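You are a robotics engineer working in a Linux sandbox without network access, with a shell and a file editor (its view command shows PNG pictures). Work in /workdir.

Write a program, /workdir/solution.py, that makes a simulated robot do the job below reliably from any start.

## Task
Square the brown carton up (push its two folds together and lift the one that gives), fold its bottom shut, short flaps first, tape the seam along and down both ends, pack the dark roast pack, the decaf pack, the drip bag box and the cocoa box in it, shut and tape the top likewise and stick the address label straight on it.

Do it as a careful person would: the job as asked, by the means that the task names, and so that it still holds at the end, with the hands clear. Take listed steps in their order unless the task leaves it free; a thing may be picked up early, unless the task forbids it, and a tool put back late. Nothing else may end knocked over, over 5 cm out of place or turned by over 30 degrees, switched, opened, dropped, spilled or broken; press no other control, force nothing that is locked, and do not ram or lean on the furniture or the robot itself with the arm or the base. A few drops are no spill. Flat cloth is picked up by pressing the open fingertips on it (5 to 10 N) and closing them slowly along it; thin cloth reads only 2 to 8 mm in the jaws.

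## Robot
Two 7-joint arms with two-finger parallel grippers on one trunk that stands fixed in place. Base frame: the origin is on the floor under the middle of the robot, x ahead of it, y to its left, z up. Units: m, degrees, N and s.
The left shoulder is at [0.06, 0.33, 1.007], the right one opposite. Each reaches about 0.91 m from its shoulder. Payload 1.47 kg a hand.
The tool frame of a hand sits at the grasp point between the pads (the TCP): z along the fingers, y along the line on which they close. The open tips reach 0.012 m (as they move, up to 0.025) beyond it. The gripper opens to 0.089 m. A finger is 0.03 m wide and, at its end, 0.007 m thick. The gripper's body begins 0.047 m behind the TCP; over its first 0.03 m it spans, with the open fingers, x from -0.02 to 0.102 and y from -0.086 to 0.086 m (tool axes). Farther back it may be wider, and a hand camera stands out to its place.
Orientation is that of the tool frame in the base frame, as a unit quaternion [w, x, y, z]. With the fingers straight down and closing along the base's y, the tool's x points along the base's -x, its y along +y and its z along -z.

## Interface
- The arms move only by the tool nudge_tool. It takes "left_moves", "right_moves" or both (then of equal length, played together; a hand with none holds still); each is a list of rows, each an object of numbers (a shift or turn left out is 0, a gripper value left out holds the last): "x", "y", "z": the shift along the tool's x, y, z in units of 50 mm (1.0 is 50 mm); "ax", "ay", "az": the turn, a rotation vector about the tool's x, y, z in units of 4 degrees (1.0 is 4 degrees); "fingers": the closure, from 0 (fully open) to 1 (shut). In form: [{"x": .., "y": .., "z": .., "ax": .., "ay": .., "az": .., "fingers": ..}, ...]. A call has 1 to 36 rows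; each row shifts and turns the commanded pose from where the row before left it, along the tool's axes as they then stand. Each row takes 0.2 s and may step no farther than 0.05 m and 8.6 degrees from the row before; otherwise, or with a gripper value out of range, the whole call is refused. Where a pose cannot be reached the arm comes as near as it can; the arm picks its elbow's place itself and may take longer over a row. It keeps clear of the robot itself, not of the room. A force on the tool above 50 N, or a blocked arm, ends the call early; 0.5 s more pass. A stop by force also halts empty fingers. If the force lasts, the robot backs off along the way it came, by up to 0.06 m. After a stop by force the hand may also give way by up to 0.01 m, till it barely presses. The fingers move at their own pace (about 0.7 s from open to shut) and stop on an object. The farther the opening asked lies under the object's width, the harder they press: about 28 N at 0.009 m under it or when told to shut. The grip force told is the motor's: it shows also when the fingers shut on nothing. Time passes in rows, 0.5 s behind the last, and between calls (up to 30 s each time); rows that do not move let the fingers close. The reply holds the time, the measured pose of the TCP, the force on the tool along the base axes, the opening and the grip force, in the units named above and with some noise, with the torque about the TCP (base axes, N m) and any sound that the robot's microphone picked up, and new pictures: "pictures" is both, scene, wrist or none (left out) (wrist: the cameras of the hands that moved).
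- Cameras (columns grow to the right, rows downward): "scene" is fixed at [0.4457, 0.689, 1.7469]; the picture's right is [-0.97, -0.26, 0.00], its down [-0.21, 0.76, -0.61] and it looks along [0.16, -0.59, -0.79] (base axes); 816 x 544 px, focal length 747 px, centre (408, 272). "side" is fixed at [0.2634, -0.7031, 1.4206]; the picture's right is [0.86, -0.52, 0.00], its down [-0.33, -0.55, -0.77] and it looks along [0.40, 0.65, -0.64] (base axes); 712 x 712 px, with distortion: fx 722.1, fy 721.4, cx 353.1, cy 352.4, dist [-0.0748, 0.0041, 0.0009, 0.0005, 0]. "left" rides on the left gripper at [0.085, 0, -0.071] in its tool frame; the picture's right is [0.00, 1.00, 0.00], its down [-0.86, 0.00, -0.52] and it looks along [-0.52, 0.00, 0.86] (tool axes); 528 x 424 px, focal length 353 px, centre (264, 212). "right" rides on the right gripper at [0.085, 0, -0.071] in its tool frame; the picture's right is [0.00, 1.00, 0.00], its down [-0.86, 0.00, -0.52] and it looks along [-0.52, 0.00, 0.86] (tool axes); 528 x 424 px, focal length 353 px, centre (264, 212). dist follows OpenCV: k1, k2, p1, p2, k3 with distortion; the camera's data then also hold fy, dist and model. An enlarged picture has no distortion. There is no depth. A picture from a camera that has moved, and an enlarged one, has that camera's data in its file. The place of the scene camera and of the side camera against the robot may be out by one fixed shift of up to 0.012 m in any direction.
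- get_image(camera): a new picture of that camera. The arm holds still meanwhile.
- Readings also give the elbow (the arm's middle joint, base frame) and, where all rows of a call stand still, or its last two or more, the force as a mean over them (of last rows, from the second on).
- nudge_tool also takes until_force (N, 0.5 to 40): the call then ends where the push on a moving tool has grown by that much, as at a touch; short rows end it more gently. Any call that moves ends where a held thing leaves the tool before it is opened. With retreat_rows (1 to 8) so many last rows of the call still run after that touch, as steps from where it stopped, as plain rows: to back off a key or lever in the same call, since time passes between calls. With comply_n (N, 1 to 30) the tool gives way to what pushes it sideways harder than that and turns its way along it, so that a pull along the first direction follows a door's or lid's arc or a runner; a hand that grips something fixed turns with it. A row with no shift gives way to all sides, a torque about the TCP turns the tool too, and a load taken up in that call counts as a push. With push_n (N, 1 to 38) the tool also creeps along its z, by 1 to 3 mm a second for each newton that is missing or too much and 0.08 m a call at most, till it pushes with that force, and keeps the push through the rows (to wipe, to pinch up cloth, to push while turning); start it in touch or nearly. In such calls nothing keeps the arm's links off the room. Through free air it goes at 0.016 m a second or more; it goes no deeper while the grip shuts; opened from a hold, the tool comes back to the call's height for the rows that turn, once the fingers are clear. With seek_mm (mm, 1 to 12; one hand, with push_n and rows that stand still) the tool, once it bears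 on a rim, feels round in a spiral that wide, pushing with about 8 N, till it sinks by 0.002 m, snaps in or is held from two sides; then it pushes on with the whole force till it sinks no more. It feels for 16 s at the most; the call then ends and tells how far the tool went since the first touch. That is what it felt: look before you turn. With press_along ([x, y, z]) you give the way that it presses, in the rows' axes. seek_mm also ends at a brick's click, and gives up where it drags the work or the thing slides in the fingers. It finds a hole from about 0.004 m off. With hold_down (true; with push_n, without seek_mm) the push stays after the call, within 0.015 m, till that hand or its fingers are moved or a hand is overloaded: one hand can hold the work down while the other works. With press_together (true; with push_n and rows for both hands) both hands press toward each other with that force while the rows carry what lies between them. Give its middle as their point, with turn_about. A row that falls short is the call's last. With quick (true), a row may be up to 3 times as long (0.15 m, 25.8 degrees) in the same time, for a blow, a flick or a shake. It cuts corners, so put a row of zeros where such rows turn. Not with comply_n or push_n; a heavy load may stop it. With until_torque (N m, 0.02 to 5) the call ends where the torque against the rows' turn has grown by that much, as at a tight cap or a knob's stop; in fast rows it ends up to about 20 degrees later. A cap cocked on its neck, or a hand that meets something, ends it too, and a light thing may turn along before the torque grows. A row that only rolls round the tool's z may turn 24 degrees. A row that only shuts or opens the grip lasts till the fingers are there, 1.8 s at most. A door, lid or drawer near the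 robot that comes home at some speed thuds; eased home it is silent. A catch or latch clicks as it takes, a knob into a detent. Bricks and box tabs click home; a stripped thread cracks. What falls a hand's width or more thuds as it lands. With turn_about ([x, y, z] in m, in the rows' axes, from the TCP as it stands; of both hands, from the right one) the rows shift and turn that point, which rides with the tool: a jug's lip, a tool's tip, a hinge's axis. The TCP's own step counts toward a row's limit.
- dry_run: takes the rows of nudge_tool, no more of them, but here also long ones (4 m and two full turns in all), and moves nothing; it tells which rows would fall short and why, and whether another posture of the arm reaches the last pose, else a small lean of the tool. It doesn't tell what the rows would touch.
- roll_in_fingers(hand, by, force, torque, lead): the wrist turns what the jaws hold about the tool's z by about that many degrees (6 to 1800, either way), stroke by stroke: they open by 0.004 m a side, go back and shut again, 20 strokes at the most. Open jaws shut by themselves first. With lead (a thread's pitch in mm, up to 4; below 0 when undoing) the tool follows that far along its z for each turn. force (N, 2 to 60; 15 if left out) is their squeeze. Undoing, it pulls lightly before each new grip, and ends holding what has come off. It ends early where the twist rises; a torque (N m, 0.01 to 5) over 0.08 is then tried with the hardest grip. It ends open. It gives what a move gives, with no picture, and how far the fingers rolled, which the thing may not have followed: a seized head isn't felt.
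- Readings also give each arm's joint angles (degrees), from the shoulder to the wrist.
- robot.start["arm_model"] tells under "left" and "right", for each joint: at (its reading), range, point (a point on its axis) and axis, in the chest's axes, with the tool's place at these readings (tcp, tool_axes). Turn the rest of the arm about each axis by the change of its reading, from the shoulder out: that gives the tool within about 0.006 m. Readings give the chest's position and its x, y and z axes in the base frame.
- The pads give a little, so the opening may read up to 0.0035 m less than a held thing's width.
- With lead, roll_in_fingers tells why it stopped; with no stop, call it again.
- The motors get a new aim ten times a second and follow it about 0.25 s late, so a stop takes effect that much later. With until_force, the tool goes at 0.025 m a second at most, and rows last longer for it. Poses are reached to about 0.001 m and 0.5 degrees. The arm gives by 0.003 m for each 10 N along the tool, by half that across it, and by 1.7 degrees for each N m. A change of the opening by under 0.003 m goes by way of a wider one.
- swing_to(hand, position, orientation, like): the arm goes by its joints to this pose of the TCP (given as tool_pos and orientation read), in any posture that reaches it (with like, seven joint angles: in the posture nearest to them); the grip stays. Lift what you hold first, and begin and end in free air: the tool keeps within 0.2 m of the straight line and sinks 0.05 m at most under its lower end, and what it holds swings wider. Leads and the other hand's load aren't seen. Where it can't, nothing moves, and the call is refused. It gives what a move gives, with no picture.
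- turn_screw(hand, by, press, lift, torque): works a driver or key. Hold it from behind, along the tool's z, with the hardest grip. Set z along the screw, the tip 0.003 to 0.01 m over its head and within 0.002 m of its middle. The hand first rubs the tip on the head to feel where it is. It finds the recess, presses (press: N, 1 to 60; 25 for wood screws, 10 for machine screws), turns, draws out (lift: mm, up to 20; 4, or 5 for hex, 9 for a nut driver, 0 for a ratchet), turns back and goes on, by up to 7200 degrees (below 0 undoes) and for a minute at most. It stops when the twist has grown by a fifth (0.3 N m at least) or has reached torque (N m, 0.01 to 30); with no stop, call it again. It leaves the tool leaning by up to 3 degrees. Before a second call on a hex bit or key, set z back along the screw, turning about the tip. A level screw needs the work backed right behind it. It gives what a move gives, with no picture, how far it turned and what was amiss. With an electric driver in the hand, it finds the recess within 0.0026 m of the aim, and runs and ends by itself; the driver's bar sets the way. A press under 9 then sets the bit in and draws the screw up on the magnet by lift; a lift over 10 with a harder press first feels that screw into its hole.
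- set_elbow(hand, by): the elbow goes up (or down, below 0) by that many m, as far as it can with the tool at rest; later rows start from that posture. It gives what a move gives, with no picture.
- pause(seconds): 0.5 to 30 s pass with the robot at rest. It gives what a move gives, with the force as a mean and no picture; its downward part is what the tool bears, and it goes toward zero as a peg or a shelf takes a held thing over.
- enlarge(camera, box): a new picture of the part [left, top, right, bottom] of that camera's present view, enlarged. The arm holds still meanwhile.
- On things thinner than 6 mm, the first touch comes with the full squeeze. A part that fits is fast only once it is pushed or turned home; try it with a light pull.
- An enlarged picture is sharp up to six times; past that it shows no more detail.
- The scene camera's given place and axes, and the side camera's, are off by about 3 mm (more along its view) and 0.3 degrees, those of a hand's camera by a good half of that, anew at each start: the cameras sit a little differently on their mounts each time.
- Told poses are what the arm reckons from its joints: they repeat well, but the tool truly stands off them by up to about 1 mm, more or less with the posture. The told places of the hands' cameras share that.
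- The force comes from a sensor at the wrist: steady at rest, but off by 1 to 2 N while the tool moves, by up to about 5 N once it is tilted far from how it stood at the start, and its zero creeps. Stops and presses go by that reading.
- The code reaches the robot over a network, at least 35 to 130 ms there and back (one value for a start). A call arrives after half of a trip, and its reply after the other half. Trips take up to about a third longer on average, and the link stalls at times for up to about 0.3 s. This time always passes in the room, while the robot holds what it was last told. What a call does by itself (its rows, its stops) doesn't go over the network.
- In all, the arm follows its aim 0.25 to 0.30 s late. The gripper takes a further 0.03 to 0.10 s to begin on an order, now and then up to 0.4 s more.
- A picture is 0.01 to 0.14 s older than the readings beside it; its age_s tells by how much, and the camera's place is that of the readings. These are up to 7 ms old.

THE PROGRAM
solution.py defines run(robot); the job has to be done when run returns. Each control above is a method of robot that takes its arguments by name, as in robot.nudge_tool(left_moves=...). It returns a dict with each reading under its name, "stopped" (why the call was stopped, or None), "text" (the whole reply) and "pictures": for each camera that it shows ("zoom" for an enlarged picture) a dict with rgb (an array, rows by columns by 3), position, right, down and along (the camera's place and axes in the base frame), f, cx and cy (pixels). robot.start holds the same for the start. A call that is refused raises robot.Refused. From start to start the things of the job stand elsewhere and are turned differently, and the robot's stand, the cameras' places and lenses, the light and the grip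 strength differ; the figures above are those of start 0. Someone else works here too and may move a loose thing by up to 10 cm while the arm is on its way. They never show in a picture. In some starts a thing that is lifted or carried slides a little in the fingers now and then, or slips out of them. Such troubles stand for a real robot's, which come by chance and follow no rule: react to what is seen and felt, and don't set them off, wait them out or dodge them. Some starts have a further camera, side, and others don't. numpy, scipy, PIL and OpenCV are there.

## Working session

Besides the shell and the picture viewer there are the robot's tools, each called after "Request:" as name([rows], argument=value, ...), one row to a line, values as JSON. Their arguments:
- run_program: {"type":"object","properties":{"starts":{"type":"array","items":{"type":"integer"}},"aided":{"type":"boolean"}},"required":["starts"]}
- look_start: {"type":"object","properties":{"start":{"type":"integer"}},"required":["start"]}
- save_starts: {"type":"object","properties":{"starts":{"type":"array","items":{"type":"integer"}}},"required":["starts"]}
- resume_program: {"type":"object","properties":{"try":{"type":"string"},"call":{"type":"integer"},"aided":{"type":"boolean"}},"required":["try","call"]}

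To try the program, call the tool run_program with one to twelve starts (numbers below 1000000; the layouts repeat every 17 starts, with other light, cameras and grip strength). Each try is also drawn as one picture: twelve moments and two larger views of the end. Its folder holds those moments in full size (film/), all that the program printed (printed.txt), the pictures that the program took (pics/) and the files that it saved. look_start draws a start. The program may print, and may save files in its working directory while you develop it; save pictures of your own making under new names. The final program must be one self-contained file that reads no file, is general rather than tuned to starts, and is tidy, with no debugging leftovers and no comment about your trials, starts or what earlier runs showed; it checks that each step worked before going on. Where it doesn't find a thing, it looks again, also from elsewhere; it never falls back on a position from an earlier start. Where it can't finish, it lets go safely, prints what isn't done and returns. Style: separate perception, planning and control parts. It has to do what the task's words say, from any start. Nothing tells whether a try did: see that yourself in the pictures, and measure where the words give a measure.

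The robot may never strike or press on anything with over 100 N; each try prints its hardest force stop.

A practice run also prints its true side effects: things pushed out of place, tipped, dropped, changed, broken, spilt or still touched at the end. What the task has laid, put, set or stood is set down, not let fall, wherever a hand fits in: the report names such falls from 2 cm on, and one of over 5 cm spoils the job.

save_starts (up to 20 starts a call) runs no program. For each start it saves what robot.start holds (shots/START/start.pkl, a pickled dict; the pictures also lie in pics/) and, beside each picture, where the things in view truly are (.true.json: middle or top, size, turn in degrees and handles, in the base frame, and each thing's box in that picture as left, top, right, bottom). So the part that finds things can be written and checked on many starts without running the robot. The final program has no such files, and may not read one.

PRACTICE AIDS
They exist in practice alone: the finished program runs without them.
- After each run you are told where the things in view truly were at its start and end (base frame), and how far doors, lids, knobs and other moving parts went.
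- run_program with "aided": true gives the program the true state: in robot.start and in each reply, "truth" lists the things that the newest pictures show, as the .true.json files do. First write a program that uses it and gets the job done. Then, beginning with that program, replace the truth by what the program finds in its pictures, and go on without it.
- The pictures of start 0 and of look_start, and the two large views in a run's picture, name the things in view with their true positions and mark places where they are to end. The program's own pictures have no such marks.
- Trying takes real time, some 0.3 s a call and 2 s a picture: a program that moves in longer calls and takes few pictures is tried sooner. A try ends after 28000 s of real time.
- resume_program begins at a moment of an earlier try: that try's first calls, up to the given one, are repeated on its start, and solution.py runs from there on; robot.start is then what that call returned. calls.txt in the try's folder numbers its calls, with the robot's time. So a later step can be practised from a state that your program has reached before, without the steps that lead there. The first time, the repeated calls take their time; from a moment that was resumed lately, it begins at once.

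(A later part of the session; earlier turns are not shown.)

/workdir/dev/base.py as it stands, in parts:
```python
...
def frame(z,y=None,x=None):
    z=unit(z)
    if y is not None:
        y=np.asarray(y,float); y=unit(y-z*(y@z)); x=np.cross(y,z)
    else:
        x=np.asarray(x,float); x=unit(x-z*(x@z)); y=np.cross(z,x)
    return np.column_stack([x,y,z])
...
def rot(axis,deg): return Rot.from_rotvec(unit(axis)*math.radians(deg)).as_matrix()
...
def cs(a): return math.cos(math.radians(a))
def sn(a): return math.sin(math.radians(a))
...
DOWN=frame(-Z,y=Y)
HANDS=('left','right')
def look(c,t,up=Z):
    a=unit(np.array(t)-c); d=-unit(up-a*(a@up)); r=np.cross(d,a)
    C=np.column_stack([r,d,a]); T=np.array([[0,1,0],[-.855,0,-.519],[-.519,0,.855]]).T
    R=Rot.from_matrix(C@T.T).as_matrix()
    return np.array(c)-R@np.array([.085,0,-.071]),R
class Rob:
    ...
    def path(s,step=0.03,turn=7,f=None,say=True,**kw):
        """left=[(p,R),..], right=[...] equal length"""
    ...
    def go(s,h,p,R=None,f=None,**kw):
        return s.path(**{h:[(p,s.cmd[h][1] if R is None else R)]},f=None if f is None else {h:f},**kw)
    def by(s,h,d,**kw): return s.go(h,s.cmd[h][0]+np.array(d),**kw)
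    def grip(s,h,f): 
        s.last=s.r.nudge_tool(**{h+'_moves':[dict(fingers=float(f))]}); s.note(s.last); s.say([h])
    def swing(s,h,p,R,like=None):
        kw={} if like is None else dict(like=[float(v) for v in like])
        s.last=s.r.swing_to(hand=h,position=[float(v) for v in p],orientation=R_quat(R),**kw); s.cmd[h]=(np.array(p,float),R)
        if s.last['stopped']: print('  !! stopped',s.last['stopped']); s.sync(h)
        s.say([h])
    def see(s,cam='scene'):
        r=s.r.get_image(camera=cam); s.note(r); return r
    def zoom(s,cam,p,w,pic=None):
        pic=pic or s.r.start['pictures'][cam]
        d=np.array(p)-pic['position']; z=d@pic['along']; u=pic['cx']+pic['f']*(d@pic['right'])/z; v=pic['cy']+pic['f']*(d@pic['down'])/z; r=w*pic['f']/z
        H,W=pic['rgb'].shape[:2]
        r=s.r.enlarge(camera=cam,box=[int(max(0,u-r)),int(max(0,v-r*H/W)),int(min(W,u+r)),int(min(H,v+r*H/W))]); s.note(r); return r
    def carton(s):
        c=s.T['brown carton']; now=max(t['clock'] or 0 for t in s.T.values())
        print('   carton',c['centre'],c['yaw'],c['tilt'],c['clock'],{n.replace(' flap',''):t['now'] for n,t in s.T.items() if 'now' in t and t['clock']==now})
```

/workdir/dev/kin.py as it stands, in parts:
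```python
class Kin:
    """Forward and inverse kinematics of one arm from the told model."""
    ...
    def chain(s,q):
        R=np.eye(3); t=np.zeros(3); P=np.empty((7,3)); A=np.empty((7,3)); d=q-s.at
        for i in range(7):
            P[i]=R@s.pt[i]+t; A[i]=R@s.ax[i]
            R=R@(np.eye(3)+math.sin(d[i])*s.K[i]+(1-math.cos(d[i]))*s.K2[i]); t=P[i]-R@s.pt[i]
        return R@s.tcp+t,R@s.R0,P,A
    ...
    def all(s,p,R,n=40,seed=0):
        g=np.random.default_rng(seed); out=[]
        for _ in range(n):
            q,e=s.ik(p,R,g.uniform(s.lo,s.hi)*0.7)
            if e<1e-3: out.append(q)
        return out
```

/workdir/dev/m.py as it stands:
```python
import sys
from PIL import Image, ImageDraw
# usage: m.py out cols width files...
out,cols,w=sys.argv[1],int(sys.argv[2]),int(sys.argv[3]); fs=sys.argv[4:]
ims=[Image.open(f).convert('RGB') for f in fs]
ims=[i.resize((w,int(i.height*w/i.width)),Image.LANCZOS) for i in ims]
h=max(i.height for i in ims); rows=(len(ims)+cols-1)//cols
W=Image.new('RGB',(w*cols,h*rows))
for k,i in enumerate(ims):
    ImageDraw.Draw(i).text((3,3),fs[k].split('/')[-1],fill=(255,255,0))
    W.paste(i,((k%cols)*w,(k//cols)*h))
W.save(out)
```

```bash
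cd /workdir; python3 dev/m.py v/a.png 2 800 $(ls runs/005_start7/pics/*zoom.png) $(ls runs/004_start7/pics/*scene.png | sed -n '7p;8p')
```

```text
(no output)
```

View /workdir/v/a.png

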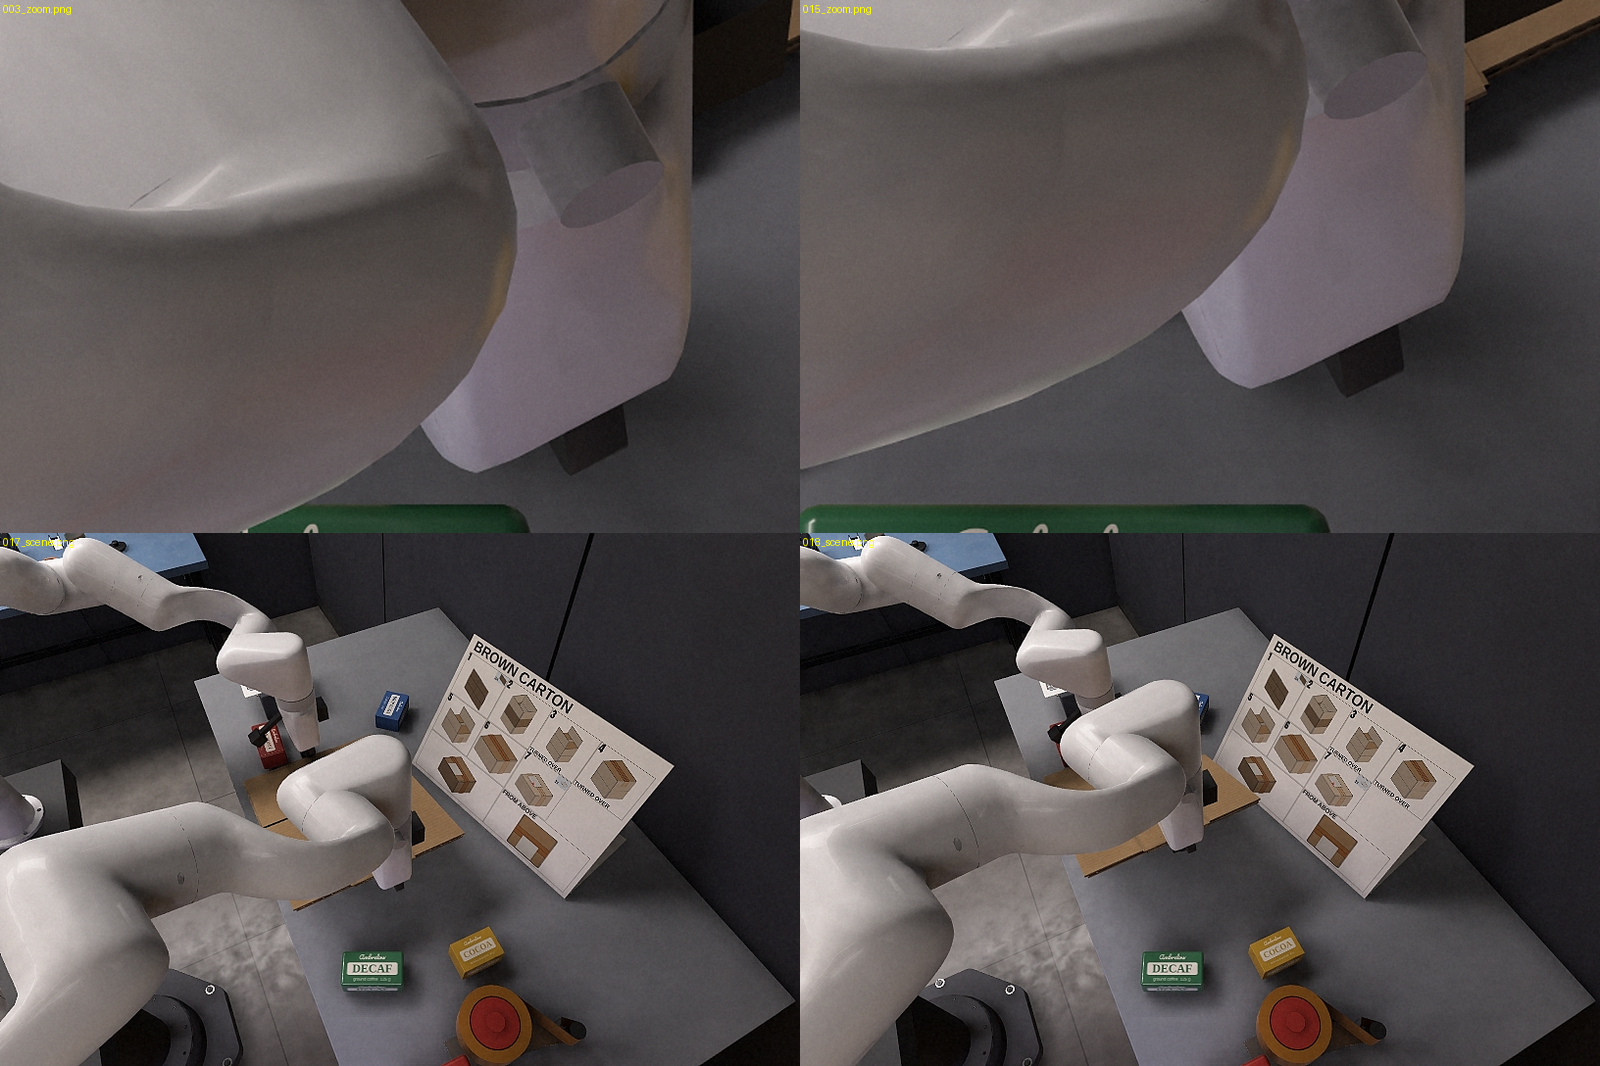

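```bash
cd /workdir/dev; cat > e4.py <<'E'
def run(robot):
    b=Rob(robot)
    t=np.array([0.45,-0.1,1.05])
    p,R=look(t+[0,0.5,0.08],t+[0,0,0.08],Z)
    b.swing('left',p,R)
    b.go('right',t,DOWN); b.see('left')
    def z():
        pic=b.see('left')['pictures']['left']; b.zoom('left',t+[0,0,0.09],0.2,pic); b.zoom('left',t+[0,0,0.02],0.07,pic)
    z()
    b.go('right',t,DOWN@rot(Z,90)); z()
    b.grip('right',1); z()
E
cat base.py kin.py e4.py > ../solution.py
```

```text
(no output)
```

Request:
run_program(starts=[7], aided=true)

```text
start 7: the program crashed; ended at 0 s after 1 calls; force stops 0; side effects: none; picture: runs/006_start7/film.png
truly, at the start (base frame, m): brown carton middle [0.655, 0.1, 0.742], turned -90.0 degrees; dark roast pack middle [0.588, 0.28, 0.762], turned -95.0 degrees; brown carton inside top [0.605, 0.099, 0.838], turned -90.0 degrees; decaf pack middle [0.587, -0.27, 0.762], turned -26.0 degrees; drip bag box middle [0.876, 0.254, 0.76], turned -134.0 degrees; cocoa box middle [0.754, -0.317, 0.761], turned -1.0 degrees; address label middle [0.636, 0.43, 0.815], turned -94.0 degrees; brown carton back bottom flap middle [0.551, -0.091, 0.752], turned to 0.0 degrees (shut 90.0, open 0.0); brown carton right bottom flap middle [0.555, -0.106, 0.745], turned to -0.0 degrees (shut 90.0, open 0.0); brown carton back wall middle [0.655, -0.09, 0.752], turned to 178.0 degrees (shut 90.0, open 0.0); brown carton right wall middle [0.655, -0.106, 0.745], turned to 2.0 degrees (shut 90.0, open 0.0); brown carton front bottom flap middle [0.551, 0.099, 0.742], turned to 0.0 degrees (shut 90.0, open 0.0); brown carton left bottom flap middle [0.555, 0.114, 0.749], turned to 0.0 degrees (shut 90.0, open 0.0); brown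 carton left wall middle [0.654, 0.115, 0.749], turned to 2.0 degrees (shut 90.0, open 0.0); brown carton back top flap middle [0.759, -0.09, 0.752], turned to 0.0 degrees (shut 90.0, open 0.0); brown carton right top flap middle [0.755, -0.105, 0.745], turned to -0.0 degrees (shut 90.0, open 0.0)
truly, at the end (base frame, m): brown carton middle [0.655, 0.1, 0.742], turned -90.0 degrees; dark roast pack middle [0.588, 0.28, 0.762], turned -95.0 degrees; brown carton inside top [0.605, 0.099, 0.838], turned -90.0 degrees; decaf pack middle [0.587, -0.27, 0.762], turned -26.0 degrees; drip bag box middle [0.876, 0.254, 0.76], turned -134.0 degrees; cocoa box middle [0.754, -0.317, 0.761], turned -1.0 degrees; address label middle [0.636, 0.43, 0.815], turned -94.0 degrees; brown carton back bottom flap middle [0.551, -0.091, 0.752], turned to 0.0 degrees (shut 90.0, open 0.0); brown carton right bottom flap middle [0.555, -0.106, 0.745], turned to -0.0 degrees (shut 90.0, open 0.0); brown carton back wall middle [0.655, -0.09, 0.752], turned to 178.0 degrees (shut 90.0, open 0.0); brown carton right wall middle [0.655, -0.106, 0.745], turned to 2.0 degrees (shut 90.0, open 0.0); brown carton front bottom flap middle [0.551, 0.099, 0.742], turned to 0.0 degrees (shut 90.0, open 0.0); brown carton left bottom flap middle [0.555, 0.114, 0.749], turned to 0.0 degrees (shut 90.0, open 0.0); brown carton left wall middle [0.654, 0.115, 0.749], turned to 2.0 degrees (shut 90.0, open 0.0); brown carton back top flap middle [0.759, -0.09, 0.752], turned to 0.0 degrees (shut 90.0, open 0.0); brown carton right top flap middle [0.755, -0.105, 0.745], turned to -0.0 degrees (shut 90.0, open 0.0)
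truly, parts that move: brown carton back bottom flap turns from 90 (shut) to 0 (open) degrees: 0 at the start, 0 to 0 on the way, 0 at the end; brown carton right bottom flap turns from 90 (shut) to 0 (open) degrees: -0 at the start, -0 to -0 on the way, -0 at the end; brown carton back wall turns from 90 (shut) to 0 (open) degrees: 178 at the start, 178 to 178 on the way, 178 at the end; brown carton right wall turns from 90 (shut) to 0 (open) degrees: 2 at the start, 2 to 2 on the way, 2 at the end; brown carton front bottom flap turns from 90 (shut) to 0 (open) degrees: 0 at the start, 0 to 0 on the way, 0 at the end; brown carton left bottom flap turns from 90 (shut) to 0 (open) degrees: 0 at the start, 0 to 0 on the way, 0 at the end; brown carton left wall turns from 90 (shut) to 0 (open) degrees: 2 at the start, 2 to 2 on the way, 2 at the end; brown carton back top flap turns from 90 (shut) to 0 (open) degrees: 0 at the start, 0 to 0 on the way, 0 at the end
Traceback (most recent call last):
  File "solution.py", line 127, in run
    b.swing('left',p,R)
    ~~~~~~~^^^^^^^^^^^^
  File "solution.py", line 76, in swing
    s.last=s.r.swing_to(hand=h,position=[float(v) for v in p],orientation=R_quat(R),**kw); s.cmd[h]=(np.array(p,float),R)
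           ~~~~~~~~~~~~^^^^^^^^^^^^^^^^^^^^^^^^^^^^^^^^^^^^^^^^^^^^^^^^^^^^^^^^^^^^^^^^^^
Refused: it found no way there; nothing moved
```

```bash
cd /workdir; cat > dev/grid.py <<'E'
import json,sys,glob,numpy as np
from PIL import Image, ImageDraw
d=sorted(glob.glob('runs/*'))[-1]
t=np.array([0.45,-0.1,1.05])
for k,f in enumerate(sorted(glob.glob(d+'/pics/*zoom.png'))):
    im=Image.open(f).convert('RGB'); im=im.point(lambda v:int(255*(v/255)**0.6)); c=json.load(open(f[:-3]+'json')); D=ImageDraw.Draw(im)
    def P(p):
        e=p-np.array(c['position']); z=e@c['along']; return (c['cx']+c['f']*(e@c['right'])/z,c['cy']+c['f']*(e@c['down'])/z)
    st=0.05 if k%2==0 else 0.01
    for a in np.arange(-0.2,0.301,st):
        for e in np.arange(-0.2,0.301,st):
            u,v=P(t+[a,0,e]); D.ellipse([u-1,v-1,u+1,v+1],fill=(255,0,0) if abs(a)+abs(e)>1e-6 else (0,255,0))
    im.save(f'v/g{k}.png')
E
python3 dev/grid.py; python3 dev/m.py v/a.png 3 600 v/g0.png v/g2.png v/g4.png v/g1.png v/g3.png v/g5.png
```

```text
Traceback (most recent call last):
  File "/workdir/dev/m.py", line 5, in <module>
    ims=[Image.open(f).convert('RGB') for f in fs]
         ~~~~~~~~~~^^^
FileNotFoundError: [Errno 2] No such file or directory: 'v/g0.png'
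```

View /workdir/v/a.png

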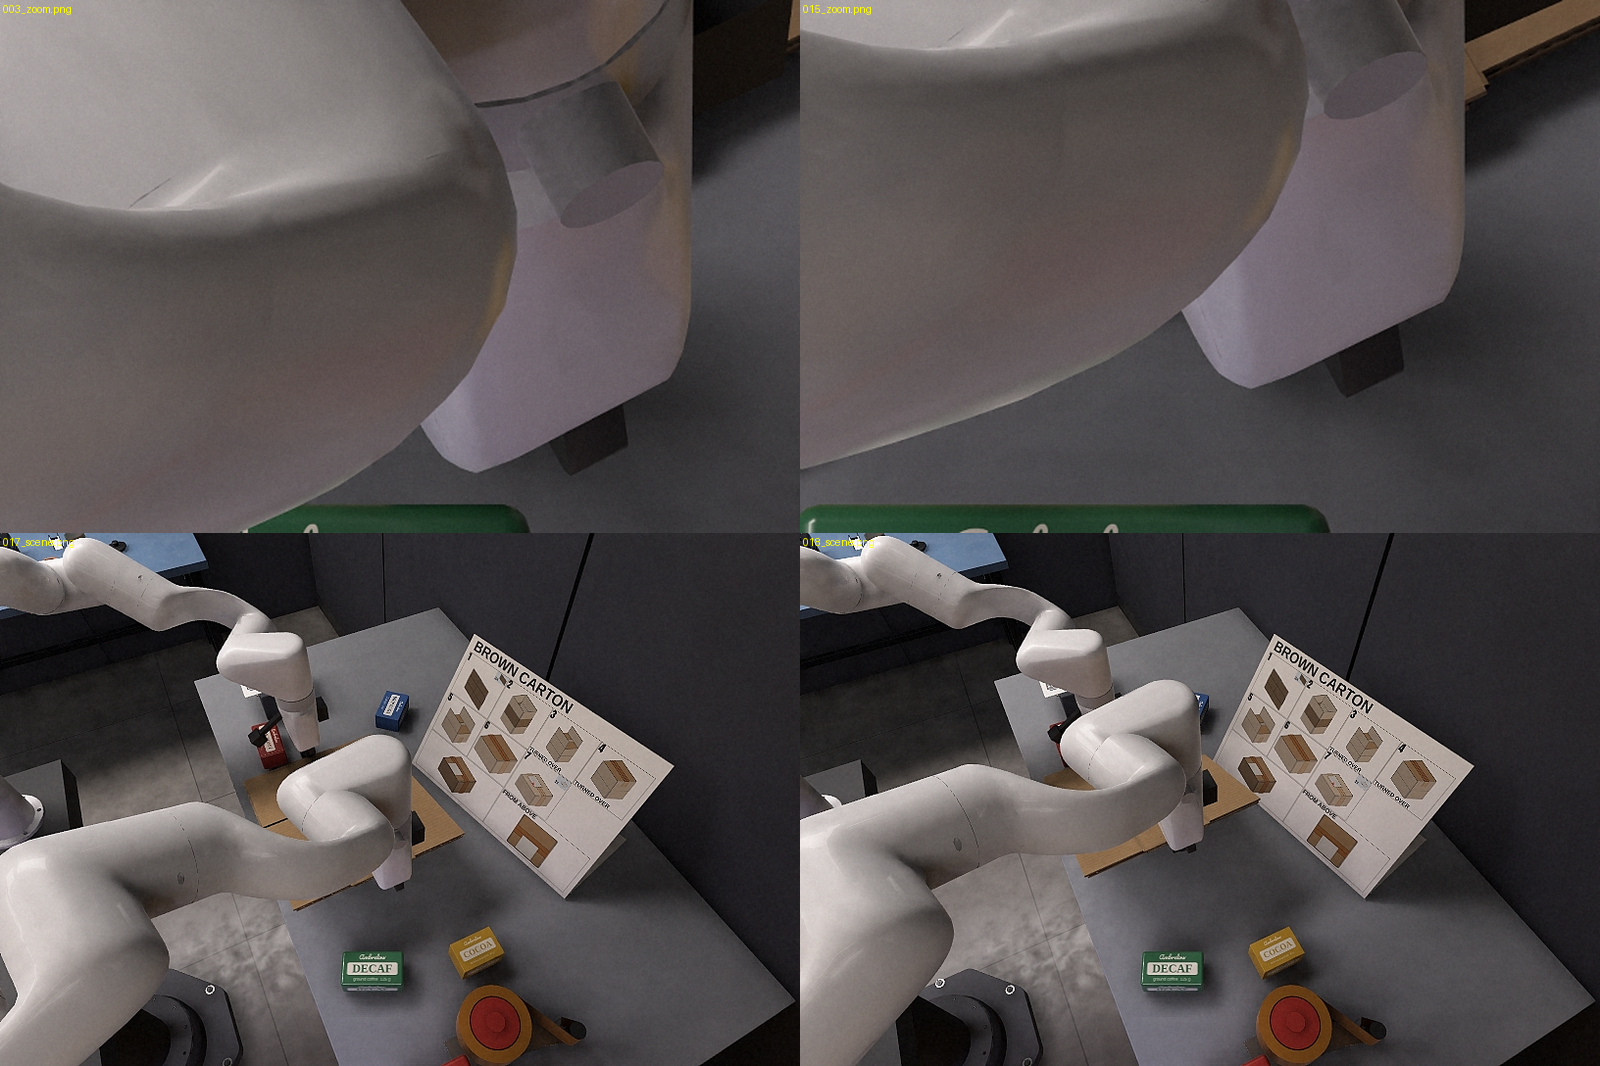

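```bash
cd /workdir/dev; cat > off.py <<'E'
import pickle
exec(open('/workdir/dev/base.py').read()); exec(open('/workdir/dev/kin.py').read())
S=pickle.load(open('/workdir/shots/7/start.pkl','rb'))
K={h:Kin(S['arm_model'][h],np.array(S['chest position'])) for h in HANDS}
def show(h,p,R,n=30):
    sol=K[h].all(np.array(p,float),R,n)
    seen=[]
    for q in sol:
        d=np.degrees(q); el=K[h].chain(q)[2][3]
        if el[2]<1.0 or any(np.abs(d-s).max()<40 for s in seen): continue
        seen.append(d); print('  ',np.round(d).astype(int),'elbow',el)
    print(h,p,len(sol),'solutions')
E
python3 - <<'E'
exec(open('/workdir/dev/off.py').read())
print(S['left_joint angles'],S['right_joint angles'])
for h in HANDS:
    p,R,P,A=K[h].chain(np.zeros(7)); print(h,p,R,P,A)
t=np.array([0.45,-0.1,1.05])
p,R=look(t+[0,0.5,0.08],t+[0,0,0.08],Z); print(p,R); show('left',p,R)
p,R=look(t+[0,0.5,0.08],t+[0,0,0.08],-Z); print(p,R); show('left',p,R)
E
```

```text
[85.3, -33.4, -49.1, 118.4, -24.7, 85.5, -136.6] [30.2, -3.7, 0.3, 116.7, 0.0, 67.0, -149.5]
left [-0.0411  0.3299  1.8894] [[-1.     -0.     -0.    ]
 [ 0.     -1.     -0.0001]
 [-0.     -0.0001  1.    ]] [[ 0.06    0.33    1.0071]
 [ 0.06    0.33    1.0071]
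 [ 0.06    0.33    1.3001]
 [ 0.1125  0.33    1.3001]
 [ 0.0349  0.3299  1.6426]
 [ 0.0349  0.3299  1.6426]
 [-0.0411  0.33    1.7396]] [[ 0.      0.     -1.    ]
 [-0.      1.      0.    ]
 [ 0.0001  0.0001 -1.    ]
 [ 0.      1.      0.0001]
 [ 0.      0.0001 -1.    ]
 [ 0.0001  1.      0.    ]
 [ 0.      0.0001 -1.    ]]
right [-0.0411 -0.3299  1.8894] [[-1. -0.  0.]
 [ 0. -1.  0.]
 [ 0.  0.  1.]] [[ 0.06   -0.33    1.0071]
 [ 0.06   -0.33    1.0071]
 [ 0.06   -0.33    1.3001]
 [ 0.1125 -0.33    1.3001]
 [ 0.035  -0.33    1.6427]
 [ 0.035  -0.33    1.6427]
 [-0.041  -0.33    1.7396]] [[ 0.      0.      1.    ]
 [-0.      1.      0.    ]
 [ 0.0001  0.      1.    ]
 [-0.0001  1.     -0.    ]
 [ 0.     -0.      1.    ]
 [-0.      1.     -0.    ]
 [ 0.      0.      1.    ]]
[0.45   0.2952 1.0942] [[ 0.     -1.      0.    ]
 [ 0.5189  0.     -0.8548]
 [ 0.8548  0.      0.5189]]
   [  41   73  -68  131 -128  175  -40] elbow [0.3064 0.178  1.0762]
   [-139  -73  112  131 -128  175  -40] elbow [0.3064 0.1781 1.0763]
   [  77  -89  -93  134   35   66 -110] elbow [0.045  0.6273 1.0097]
   [ -61   59   51  110 -115  -93   40] elbow [0.2269 0.545  1.1276]
   [ 119  -60 -129  110 -115  -93   40] elbow [0.2263 0.5461 1.1264]
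   [  -5   23  -29  127   88  142 -142] elbow [0.2134 0.3679 1.2593]
   [  91  -40 -115  129   67  103 -134] elbow [0.1102 0.5359 1.2161]
   [ 157  -20  171  127   84  135 -142] elbow [0.1959 0.3964 1.2634]
left [0.45   0.2952 1.0942] 18 solutions
[0.45   0.2952 1.1658] [[ 0.      1.      0.    ]
 [ 0.5189  0.     -0.8548]
 [-0.8548  0.     -0.5189]]
   [  59   39 -116  105   77  141   51] elbow [0.1863 0.2093 1.2481]
   [-98 -20  59 107  64 121  58] elbow [0.1148 0.2644 1.2922]
   [ -56   26   48   80 -141  -93 -101] elbow [0.1824 0.4396 1.2553]
   [ 116  -33 -115   79 -151  -89  -93] elbow [0.1804 0.4671 1.2423]
   [ -5  -9 -19 109  51 104  68] elbow [0.0595 0.3475 1.3042]
   [ 58 -33 -64 112  29  86  86] elbow [0.0257 0.475  1.2648]
   [-108   53  116  114   10   79  102] elbow [0.036  0.5548 1.2006]
   [126 -80 -45  80 141 -93 -36] elbow [0.2563 0.5354 1.0958]
   [-141  -67   54  105  102  171   51] elbow [0.2876 0.2016 1.1496]
   [-60  71 123  78 154 -88 -47] elbow [0.231  0.5414 1.1281]
   [ 89 -82 -57 113 -19  81 128] elbow [0.0984 0.6165 1.0782]
   [167   9 168 109  51 105  68] elbow [0.062  0.342  1.3045]
   [ -68   49   92   77 -173  -84  -74] elbow [0.1899 0.5136 1.2021]
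   [-56 -10  26 109  56 110  64] elbow [0.0773 0.3146 1.3038]
left [0.45   0.2952 1.1658] 21 solutions
```

```bash
cd /workdir/dev; cat > e4.py <<'E'
def run(robot):
    b=Rob(robot)
    t=np.array([0.45,-0.15,1.05])
    b.go('right',t,DOWN)
    p,R=look(t+[0,0.5,0.08],t+[0,0,0.08],Z)
    b.go('left',p,DOWN@rot(Z,-90));b.go('left',p,R)
    def z():
        pic=b.see('left')['pictures']['left']; b.zoom('left',t+[0,0,0.09],0.2,pic); b.zoom('left',t+[0,0,0.02],0.07,pic)
    z()
    b.go('right',t,DOWN@rot(Z,90)); z()
    b.grip('right',1); z()
E
cat base.py kin.py e4.py > ../solution.py; sed -i 's/0.45,-0.1,1.05/0.45,-0.15,1.05/' grid.py; rm ../v/a.png
```

```text
(no output)
```

Request:
run_program(starts=[7], aided=true)

```text
start 7: the program ran to its end; ended at 14 s after 14 calls; force stops 0; side effects: none; picture: runs/007_start7/film.png
truly, at the start (base frame, m): brown carton middle [0.655, 0.1, 0.742], turned -90.0 degrees; dark roast pack middle [0.588, 0.28, 0.762], turned -95.0 degrees; brown carton inside top [0.605, 0.099, 0.838], turned -90.0 degrees; decaf pack middle [0.587, -0.27, 0.762], turned -26.0 degrees; drip bag box middle [0.876, 0.254, 0.76], turned -134.0 degrees; cocoa box middle [0.754, -0.317, 0.761], turned -1.0 degrees; address label middle [0.636, 0.43, 0.815], turned -94.0 degrees; brown carton back bottom flap middle [0.551, -0.091, 0.752], turned to 0.0 degrees (shut 90.0, open 0.0); brown carton right bottom flap middle [0.555, -0.106, 0.745], turned to -0.0 degrees (shut 90.0, open 0.0); brown carton back wall middle [0.655, -0.09, 0.752], turned to 178.0 degrees (shut 90.0, open 0.0); brown carton right wall middle [0.655, -0.106, 0.745], turned to 2.0 degrees (shut 90.0, open 0.0); brown carton front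 bottom flap middle [0.551, 0.099, 0.742], turned to 0.0 degrees (shut 90.0, open 0.0); brown carton left bottom flap middle [0.555, 0.114, 0.749], turned to 0.0 degrees (shut 90.0, open 0.0); brown carton left wall middle [0.654, 0.115, 0.749], turned to 2.0 degrees (shut 90.0, open 0.0); brown carton back top flap middle [0.759, -0.09, 0.752], turned to 0.0 degrees (shut 90.0, open 0.0); brown carton right top flap middle [0.755, -0.105, 0.745], turned to -0.0 degrees (shut 90.0, open 0.0)
truly, at the end (base frame, m): brown carton middle [0.655, 0.1, 0.742], turned -90.0 degrees; dark roast pack middle [0.588, 0.28, 0.762], turned -95.0 degrees; brown carton inside top [0.605, 0.099, 0.838], turned -90.0 degrees; decaf pack middle [0.587, -0.27, 0.762], turned -26.0 degrees; drip bag box middle [0.876, 0.254, 0.76], turned -134.0 degrees; cocoa box middle [0.754, -0.317, 0.761], turned -1.0 degrees; address label middle [0.636, 0.43, 0.815], turned -94.0 degrees; brown carton back bottom flap middle [0.551, -0.091, 0.752], turned to 0.0 degrees (shut 90.0, open 0.0); brown carton right bottom flap middle [0.555, -0.106, 0.745], turned to -0.0 degrees (shut 90.0, open 0.0); brown carton back wall middle [0.655, -0.09, 0.752], turned to 178.0 degrees (shut 90.0, open 0.0); brown carton right wall middle [0.655, -0.106, 0.745], turned to 2.0 degrees (shut 90.0, open 0.0); brown carton left bottom flap middle [0.555, 0.114, 0.749], turned to 0.0 degrees (shut 90.0, open 0.0); brown carton front bottom flap middle [0.551, 0.099, 0.742], turned to 0.0 degrees (shut 90.0, open 0.0); brown carton left wall middle [0.654, 0.115, 0.749], turned to 2.0 degrees (shut 90.0, open 0.0); label feeder middle [0.664, 0.429, 0.777], turned -94.0 degrees; brown carton back top flap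 middle [0.759, -0.09, 0.752], turned to 0.0 degrees (shut 90.0, open 0.0)
truly, parts that move: brown carton back bottom flap turns from 90 (shut) to 0 (open) degrees: 0 at the start, 0 to 0 on the way, 0 at the end; brown carton right bottom flap turns from 90 (shut) to 0 (open) degrees: -0 at the start, -0 to -0 on the way, -0 at the end; brown carton back wall turns from 90 (shut) to 0 (open) degrees: 178 at the start, 178 to 178 on the way, 178 at the end; brown carton right wall turns from 90 (shut) to 0 (open) degrees: 2 at the start, 2 to 2 on the way, 2 at the end; brown carton front bottom flap turns from 90 (shut) to 0 (open) degrees: 0 at the start, 0 to 0 on the way, 0 at the end; brown carton left bottom flap turns from 90 (shut) to 0 (open) degrees: 0 at the start, 0 to 0 on the way, 0 at the end; brown carton left wall turns from 90 (shut) to 0 (open) degrees: 2 at the start, 2 to 2 on the way, 2 at the end; brown carton back top flap turns from 90 (shut) to 0 (open) degrees: 0 at the start, 0 to 0 on the way, 0 at the end
t1.3/2 r [ 0.4496 -0.1503  1.0502] e[-0.4 -0.3  0.2] 0.2 F[-0.2  0.   0.1] w0.0888 q[  28  -10   -3  114    0   76 -155]
t4.5/6 l [0.4498 0.2457 1.0945] e[-0.2  0.5  0.3] 0.2 F[-0.1  0.1  0.1] w0.0888 q[ 63 -22 -41 111 -14  85 -65]
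t8.7/10 l [0.45   0.2449 1.0945] e[ 0.  -0.3  0.3] 0.2 F[-0.2  0.4  0.1] w0.0888 q[  81  -92  -92  138   35   57 -113]
t12.1/20 r [ 0.4503 -0.1502  1.0497] e[ 0.3 -0.2 -0.3] 0.2 F[0.  0.1 0. ] w0.0888 q[ 21 -10   4 114   1  76 -66]
t13.7/24 r [ 0.4502 -0.1502  1.0498] e[ 0.2 -0.2 -0.2] 0.2 F[-0.1  0.   0.1] w0.0000 q[ 21 -10   4 114   1  76 -66]
```

```bash
cd /workdir; python3 dev/grid.py; python3 dev/m.py v/a.png 3 600 v/g0.png v/g2.png v/g4.png v/g1.png v/g3.png v/g5.png
```

```text
(no output)
```

View /workdir/v/a.png

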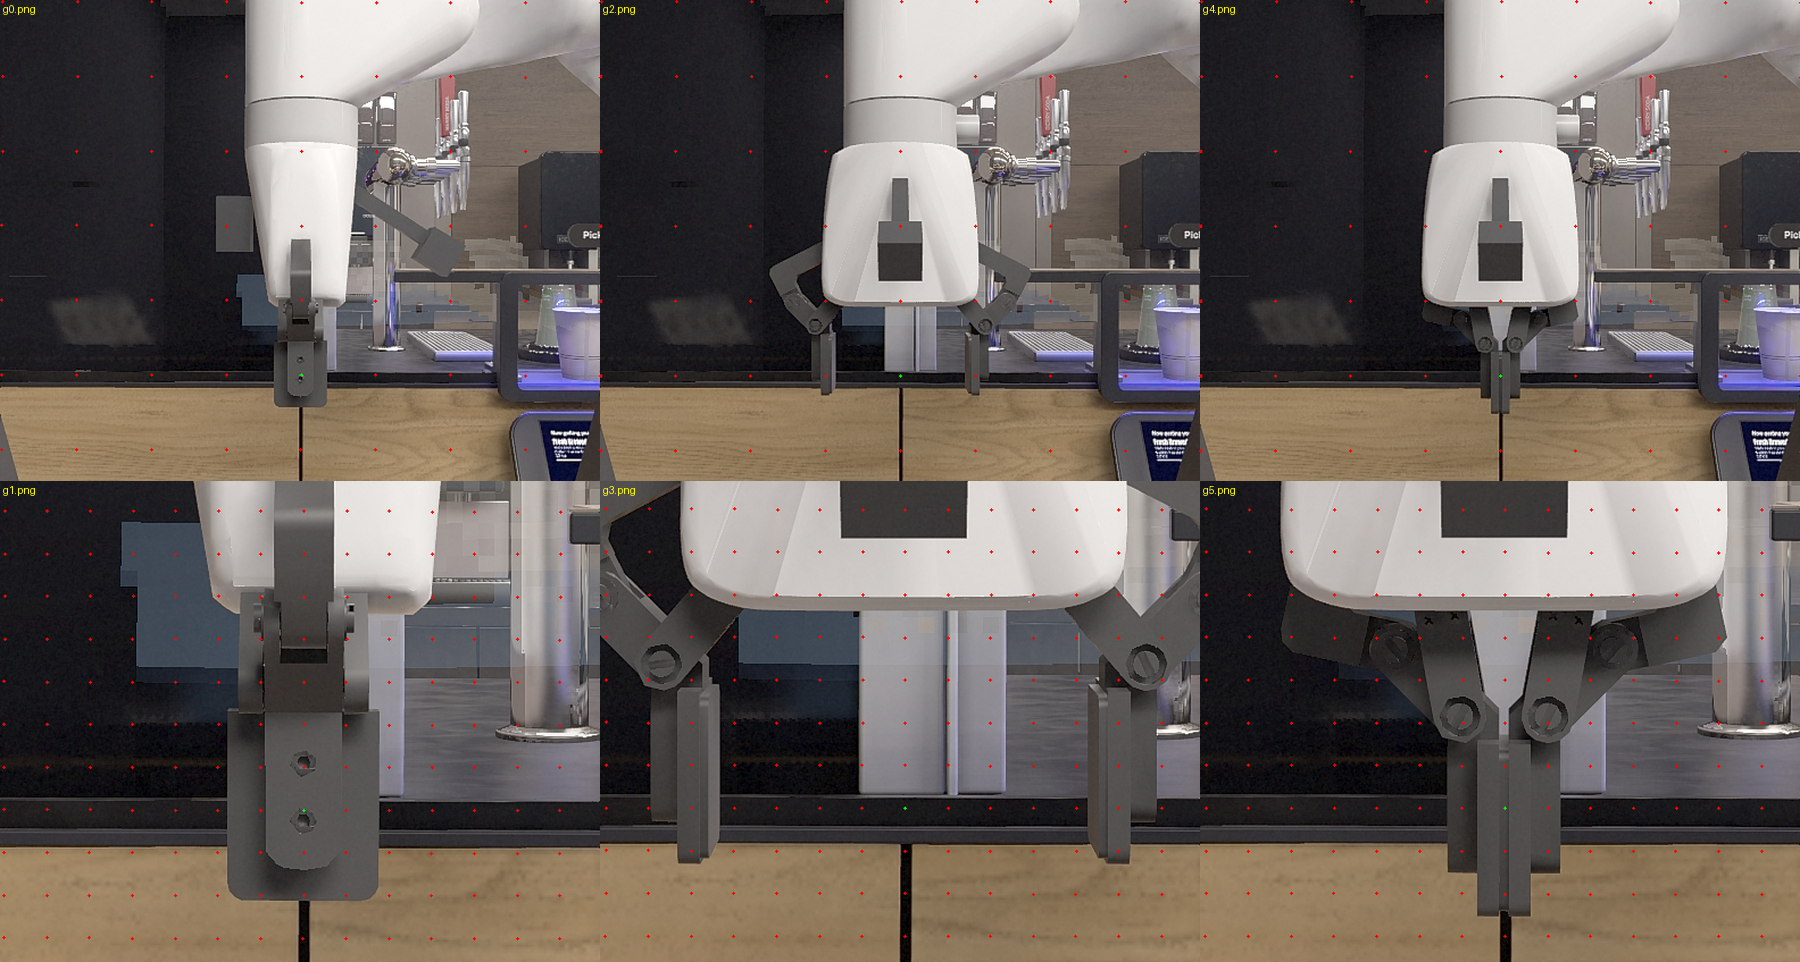

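```bash
cd /workdir/dev
python3 - <<'E'
s=open('base.py').read()
s=s.replace("""{n.replace(' flap',''):t['now'] for n,t in s.T.items() if 'now' in t and t['clock']==now})""","""' '.join('%s=%.1f'%(''.join(w[0] for w in n.replace('back','k').split()[:2]),t['now']) for n,t in sorted(s.T.items()) if 'now' in t and t['clock']==now))""")
open('base.py','w').write(s)
E
cat > e3.py <<'E'
def run(robot):
    b=Rob(robot); c=b.T['brown carton']; u=np.array([cs(c['yaw']),sn(c['yaw']),0]); v=np.cross(Z,u)
    c0=np.array(c['centre']); c0[2]=0.74; A=c0-0.11*u; B=c0+0.11*u; C=B+0.19*u
    t=12
    RL=frame(-Z*cs(t)+u*sn(t),y=-u); RR=frame(-Z*cs(t)-u*sn(t),y=-u)
    eL=RL@np.array([0,-0.006,0.0245]); eR=RR@np.array([0,0.006,0.0245])
    def both(pl,pr,**kw): b.path(left=[(pl-eL,RL)],right=[(pr-eR,RR)],**kw)
    both(A-0.02*u+0.15*Z,C+0.02*u+0.15*Z,f=dict(left=1,right=1),say=False)
    both(A-0.01*u+0.02*Z,C+0.01*u+0.02*Z,pictures='scene',say=False)
    zl=0.0035; zr=0.010
    both(A-0.01*u+(zl+0.001)*Z,C+0.01*u+zr*Z,step=0.005)
    for g in (0.0,0.008,0.016,0.022):
        both(A+g*u+(zl+0.001)*Z,C-g*u+zr*Z,step=0.003); b.carton()
    for dz in (0.004,0.008,0.016,0.03):
        both(A+g*u+(zl+0.001)*Z,C-g*u+(zr+dz)*Z,step=0.002); b.carton()
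    b.see()
E
cat base.py kin.py e3.py > ../solution.py
```

```text
(no output)
```

Request:
run_program(starts=[7], aided=true)

```text
start 7: the program ran to its end; ended at 18 s after 12 calls; force stops 0; side effects: parcel right is still touched; parcel back is still touched; parcel left is still touched; picture: runs/008_start7/film.png
truly, at the start (base frame, m): brown carton middle [0.655, 0.1, 0.742], turned -90.0 degrees; dark roast pack middle [0.588, 0.28, 0.762], turned -95.0 degrees; brown carton inside top [0.605, 0.099, 0.838], turned -90.0 degrees; decaf pack middle [0.587, -0.27, 0.762], turned -26.0 degrees; drip bag box middle [0.876, 0.254, 0.76], turned -134.0 degrees; cocoa box middle [0.754, -0.317, 0.761], turned -1.0 degrees; address label middle [0.636, 0.43, 0.815], turned -94.0 degrees; brown carton back bottom flap middle [0.551, -0.091, 0.752], turned to 0.0 degrees (shut 90.0, open 0.0); brown carton right bottom flap middle [0.555, -0.106, 0.745], turned to -0.0 degrees (shut 90.0, open 0.0); brown carton back wall middle [0.655, -0.09, 0.752], turned to 178.0 degrees (shut 90.0, open 0.0); brown carton right wall middle [0.655, -0.106, 0.745], turned to 2.0 degrees (shut 90.0, open 0.0); brown carton front bottom flap middle [0.551, 0.099, 0.742], turned to 0.0 degrees (shut 90.0, open 0.0); brown carton left bottom flap middle [0.555, 0.114, 0.749], turned to 0.0 degrees (shut 90.0, open 0.0); brown carton left wall middle [0.654, 0.115, 0.749], turned to 2.0 degrees (shut 90.0, open 0.0); brown carton back top flap middle [0.759, -0.09, 0.752], turned to 0.0 degrees (shut 90.0, open 0.0); brown carton right top flap middle [0.755, -0.105, 0.745], turned to -0.0 degrees (shut 90.0, open 0.0)
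truly, at the end (base frame, m): brown carton middle [0.659, 0.099, 0.742], turned -90.0 degrees; dark roast pack middle [0.588, 0.28, 0.762], turned -95.0 degrees; brown carton inside top [0.609, 0.1, 0.838], turned -90.0 degrees; decaf pack middle [0.587, -0.27, 0.762], turned -26.0 degrees; drip bag box middle [0.876, 0.254, 0.76], turned -134.0 degrees; cocoa box middle [0.754, -0.317, 0.761], turned -1.0 degrees; address label middle [0.636, 0.43, 0.815], turned -94.0 degrees; brown carton left wall middle [0.659, 0.117, 0.764], turned to 11.1 degrees (shut 90.0, open 0.0); brown carton right wall middle [0.658, -0.104, 0.76], turned to 11.1 degrees (shut 90.0, open 0.0); brown carton back wall middle [0.658, -0.087, 0.782], turned to 168.9 degrees (shut 90.0, open 0.0); brown carton left top flap middle [0.759, 0.117, 0.764], turned to 0.0 degrees (shut 90.0, open 0.0); brown carton left bottom flap middle [0.559, 0.117, 0.764], turned to 0.0 degrees (shut 90.0, open 0.0); brown carton right bottom flap middle [0.558, -0.104, 0.76], turned to -0.0 degrees (shut 90.0, open 0.0); brown carton right top flap middle [0.758, -0.104, 0.76], turned to -0.0 degrees (shut 90.0, open 0.0); brown carton back bottom flap middle [0.555, -0.087, 0.782], turned to 0.0 degrees (shut 90.0, open 0.0); brown carton front top flap middle [0.762, 0.099, 0.742], turned to 0.0 degrees (shut 90.0, open 0.0)
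truly, parts that move: brown carton back bottom flap turns from 90 (shut) to 0 (open) degrees: 0 at the start, 0 to 0 on the way, 0 at the end; brown carton right bottom flap turns from 90 (shut) to 0 (open) degrees: -0 at the start, -0 to -0 on the way, -0 at the end; brown carton back wall turns from 90 (shut) to 0 (open) degrees: 178 at the start, 168.9 to 178 on the way, 168.9 at the end; brown carton right wall turns from 90 (shut) to 0 (open) degrees: 2 at the start, 2 to 11.1 on the way, 11.1 at the end; brown carton front bottom flap turns from 90 (shut) to 0 (open) degrees: 0 at the start, 0 to 0 on the way, 0 at the end; brown carton left bottom flap turns from 90 (shut) to 0 (open) degrees: 0 at the start, 0 to 0 on the way, 0 at the end; brown carton left wall turns from 90 (shut) to 0 (open) degrees: 2 at the start, 2 to 11.1 on the way, 11.1 at the end; brown carton back top flap turns from 90 (shut) to 0 (open) degrees: 0 at the start, 0 to 0 on the way, 0 at the end
]
   carton [0.654, 0.1, 0.742] -90.0 0 8.6 kb=0.0 kt=0.0 kw=178.0 fb=0.0 ft=0.0 lb=0.0 lt=0.0 lw=2.0
t9.8/15 l [0.6557 0.2202 0.7667] e[ 0.7  7.2 -0.5] 0.6 F[-0.8  7.5  1.5] w0.0000 q[ 145  -57 -126   94  -41   52 -150] | r [ 0.6562 -0.2092  0.7732] e[ 1.2 -6.2  0.5] 0.5 F[-0.4 -7.7  1.4] w0.0000 q[ -14   43   27   95  -10   44 -167]
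   carton [0.656, 0.1, 0.742] -90.0 0 9.8 kb=0.0 kt=0.0 kw=178.0 fb=0.0 ft=0.0 lb=0.0 lt=0.0 lw=2.0
t11.0/17 l [0.6571 0.2192 0.7666] e[ 2.1 14.2 -0.6] 1.4 F[-0.4 15.3  2.4] w0.0000 q[ 146  -57 -126   93  -41   52 -149] | r [ 0.6575 -0.2079  0.7735] e[  2.5 -12.9   0.8] 1.2 F[  0.4 -15.    1.4] w0.0000 q[ -14   43   27   95  -10   44 -166]
   carton [0.657, 0.101, 0.742] -90.0 0 11.0 kb=0.0 kt=0.0 kw=178.0 fb=0.0 ft=0.0 lb=0.0 lt=0.0 lw=2.0
t12.0/20 l [0.658  0.2181 0.7665] e[ 3.  19.1 -0.7] 1.8 F[-1.8 21.   3.4] w0.0000 q[ 147  -56 -128   93  -40   52 -149] | r [ 0.6582 -0.2076  0.7735] e[  3.2 -18.6   0.8] 1.7 F[ -0.8 -20.2   2.6] w0.0000 q[ -13   43   26   95  -10   44 -165]
   carton [0.658, 0.1, 0.742] -90.0 0 12.0 kb=0.0 kt=0.0 kw=178.0 fb=0.0 ft=0.0 lb=0.0 lt=0.0 lw=2.0
t13.0/22 l [0.6582 0.2181 0.7665] e[ 3.2 19.1 -0.7] 1.9 F[-1.6 20.7  3.2] w0.0000 q[ 147  -56 -128   93  -40   52 -149] | r [ 0.6581 -0.2074  0.776 ] e[  3.1 -18.4  -0.7] 1.8 F[ -0.1 -20.    0.1] w0.0000 q[ -13   43   27   95  -10   45 -165]
   carton [0.658, 0.1, 0.742] -90.0 0 13.0 kb=0.0 kt=0.0 kw=177.9 fb=0.0 ft=0.0 lb=0.0 lt=0.0 lw=2.1
t14.0/24 l [0.6584 0.2181 0.7665] e[ 3.4 19.1 -0.7] 2.0 F[-1.2 20.7  3.1] w0.0000 q[ 147  -56 -128   93  -40   52 -149] | r [ 0.6581 -0.2071  0.7804] e[  3.1 -18.1  -0.3] 1.8 F[ -0.1 -20.2   0.2] w0.0000 q[ -14   42   27   95  -10   45 -165]
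   carton [0.658, 0.1, 0.742] -90.0 0 14.0 kb=0.0 kt=0.0 kw=175.9 fb=0.0 ft=0.0 lb=0.0 lt=0.0 lw=4.1
t15.4/27 l [0.6585 0.2181 0.7666] e[ 3.5 19.1 -0.6] 1.9 F[-0.9 20.8  3.1] w0.0000 q[ 147  -56 -128   93  -40   52 -149] | r [ 0.6579 -0.2065  0.789 ] e[  2.9 -17.5   0.3] 1.6 F[ -0.2 -19.2   0.9] w0.0000 q[ -14   42   27   95  -10   46 -165]
   carton [0.658, 0.1, 0.742] -90.0 0 15.4 kb=0.0 kt=0.0 kw=173.3 fb=0.0 ft=0.0 lb=0.0 lt=0.0 lw=6.7
t17.4/30 l [0.6587 0.2176 0.7667] e[ 3.7 18.6 -0.5] 1.9 F[ 0.  20.   2.9] w0.0000 q[ 147  -56 -128   93  -40   52 -149] | r [ 0.6578 -0.2051  0.8035] e[  2.8 -16.1   0.8] 1.5 F[ -0.1 -18.    1.7] w0.0000 q[ -14   40   28   94   -9   48 -165]
   carton [0.659, 0.099, 0.742] -90.0 0 17.4 kb=0.0 kt=0.0 kw=168.9 fb=0.0 ft=0.0 lb=0.0 lt=0.0 lw=11.1
```

```bash
cd /workdir/dev
cat > e3.py <<'E'
def run(robot):
    b=Rob(robot); c=b.T['brown carton']; u=np.array([cs(c['yaw']),sn(c['yaw']),0]); v=np.cross(Z,u)
    c0=np.array(c['centre']); c0[2]=0.74; A=c0-0.11*u; B=c0+0.11*u; C=B+0.19*u
    t=12
    RL=frame(-Z*cs(t)+u*sn(t),y=-u); RR=frame(-Z*cs(t)-u*sn(t),y=-u)
    eL=RL@np.array([0,-0.006,0.0245]); eR=RR@np.array([0,0.006,0.0245])
    def both(pl,pr,**kw): b.path(left=[(pl-eL,RL)],right=[(pr-eR,RR)],**kw)
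    both(A-0.02*u+0.15*Z,C+0.02*u+0.15*Z,f=dict(left=1,right=1),say=False)
    both(A-0.01*u+0.02*Z,C+0.01*u+0.02*Z,pictures='scene',say=False)
    zl=0.0045; zr=0.010
    both(A-0.01*u+zl*Z,C+0.01*u+zr*Z,step=0.005,say=False)
    both(A+0.022*u+zl*Z,C-0.022*u+zr*Z,step=0.004)
    def at(a):
        N=np.interp(a,[0,6,20,200],[24,24,8,8]); T=np.interp(a,[0,20],[0,1.5]); H=N*cs(a)+T*sn(a); V=max(0,N*sn(a)-T*cs(a))*min(1,a/20)
        return B+(-0.22*cs(a)+H/1100)*u+(zl+0.22*sn(a)-V/3300)*Z, C-H/1100*u+zr*Z
    def arc(a0,a1,right=True):
        P=[at(a) for a in np.linspace(a0,a1,1+math.ceil(abs(a1-a0)/(1 if a1<=10 else 2.5)))[1:]]
        kw=dict(right=[(p[1]-eR,RR) for p in P]) if right else {}
        b.path(left=[(p[0]-eL,RL) for p in P],**kw); b.carton()
    arc(0,10); arc(10,30); arc(30,50); arc(50,66)
    b.by('right',0.012*u+0.01*Z,step=0.005); b.by('right',0.03*u+0.2*Z);b.by('right',0.15*u); b.see(); b.carton()
    arc(66,80,0); arc(80,90,0); arc(90,110,0); arc(110,130,0); b.see()
    for a in (120,110,100,90,80): 
        b.go('left',B-0.22*cs(a)*u+(zl+0.22*sn(a)+0.001)*Z-eL,step=0.008); b.carton()
    b.by('left',-0.05*u,step=0.008); b.carton(); robot.pause(seconds=15); b.see(); b.carton()
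E
cat base.py kin.py e3.py > ../solution.py
```

```text
(no output)
```

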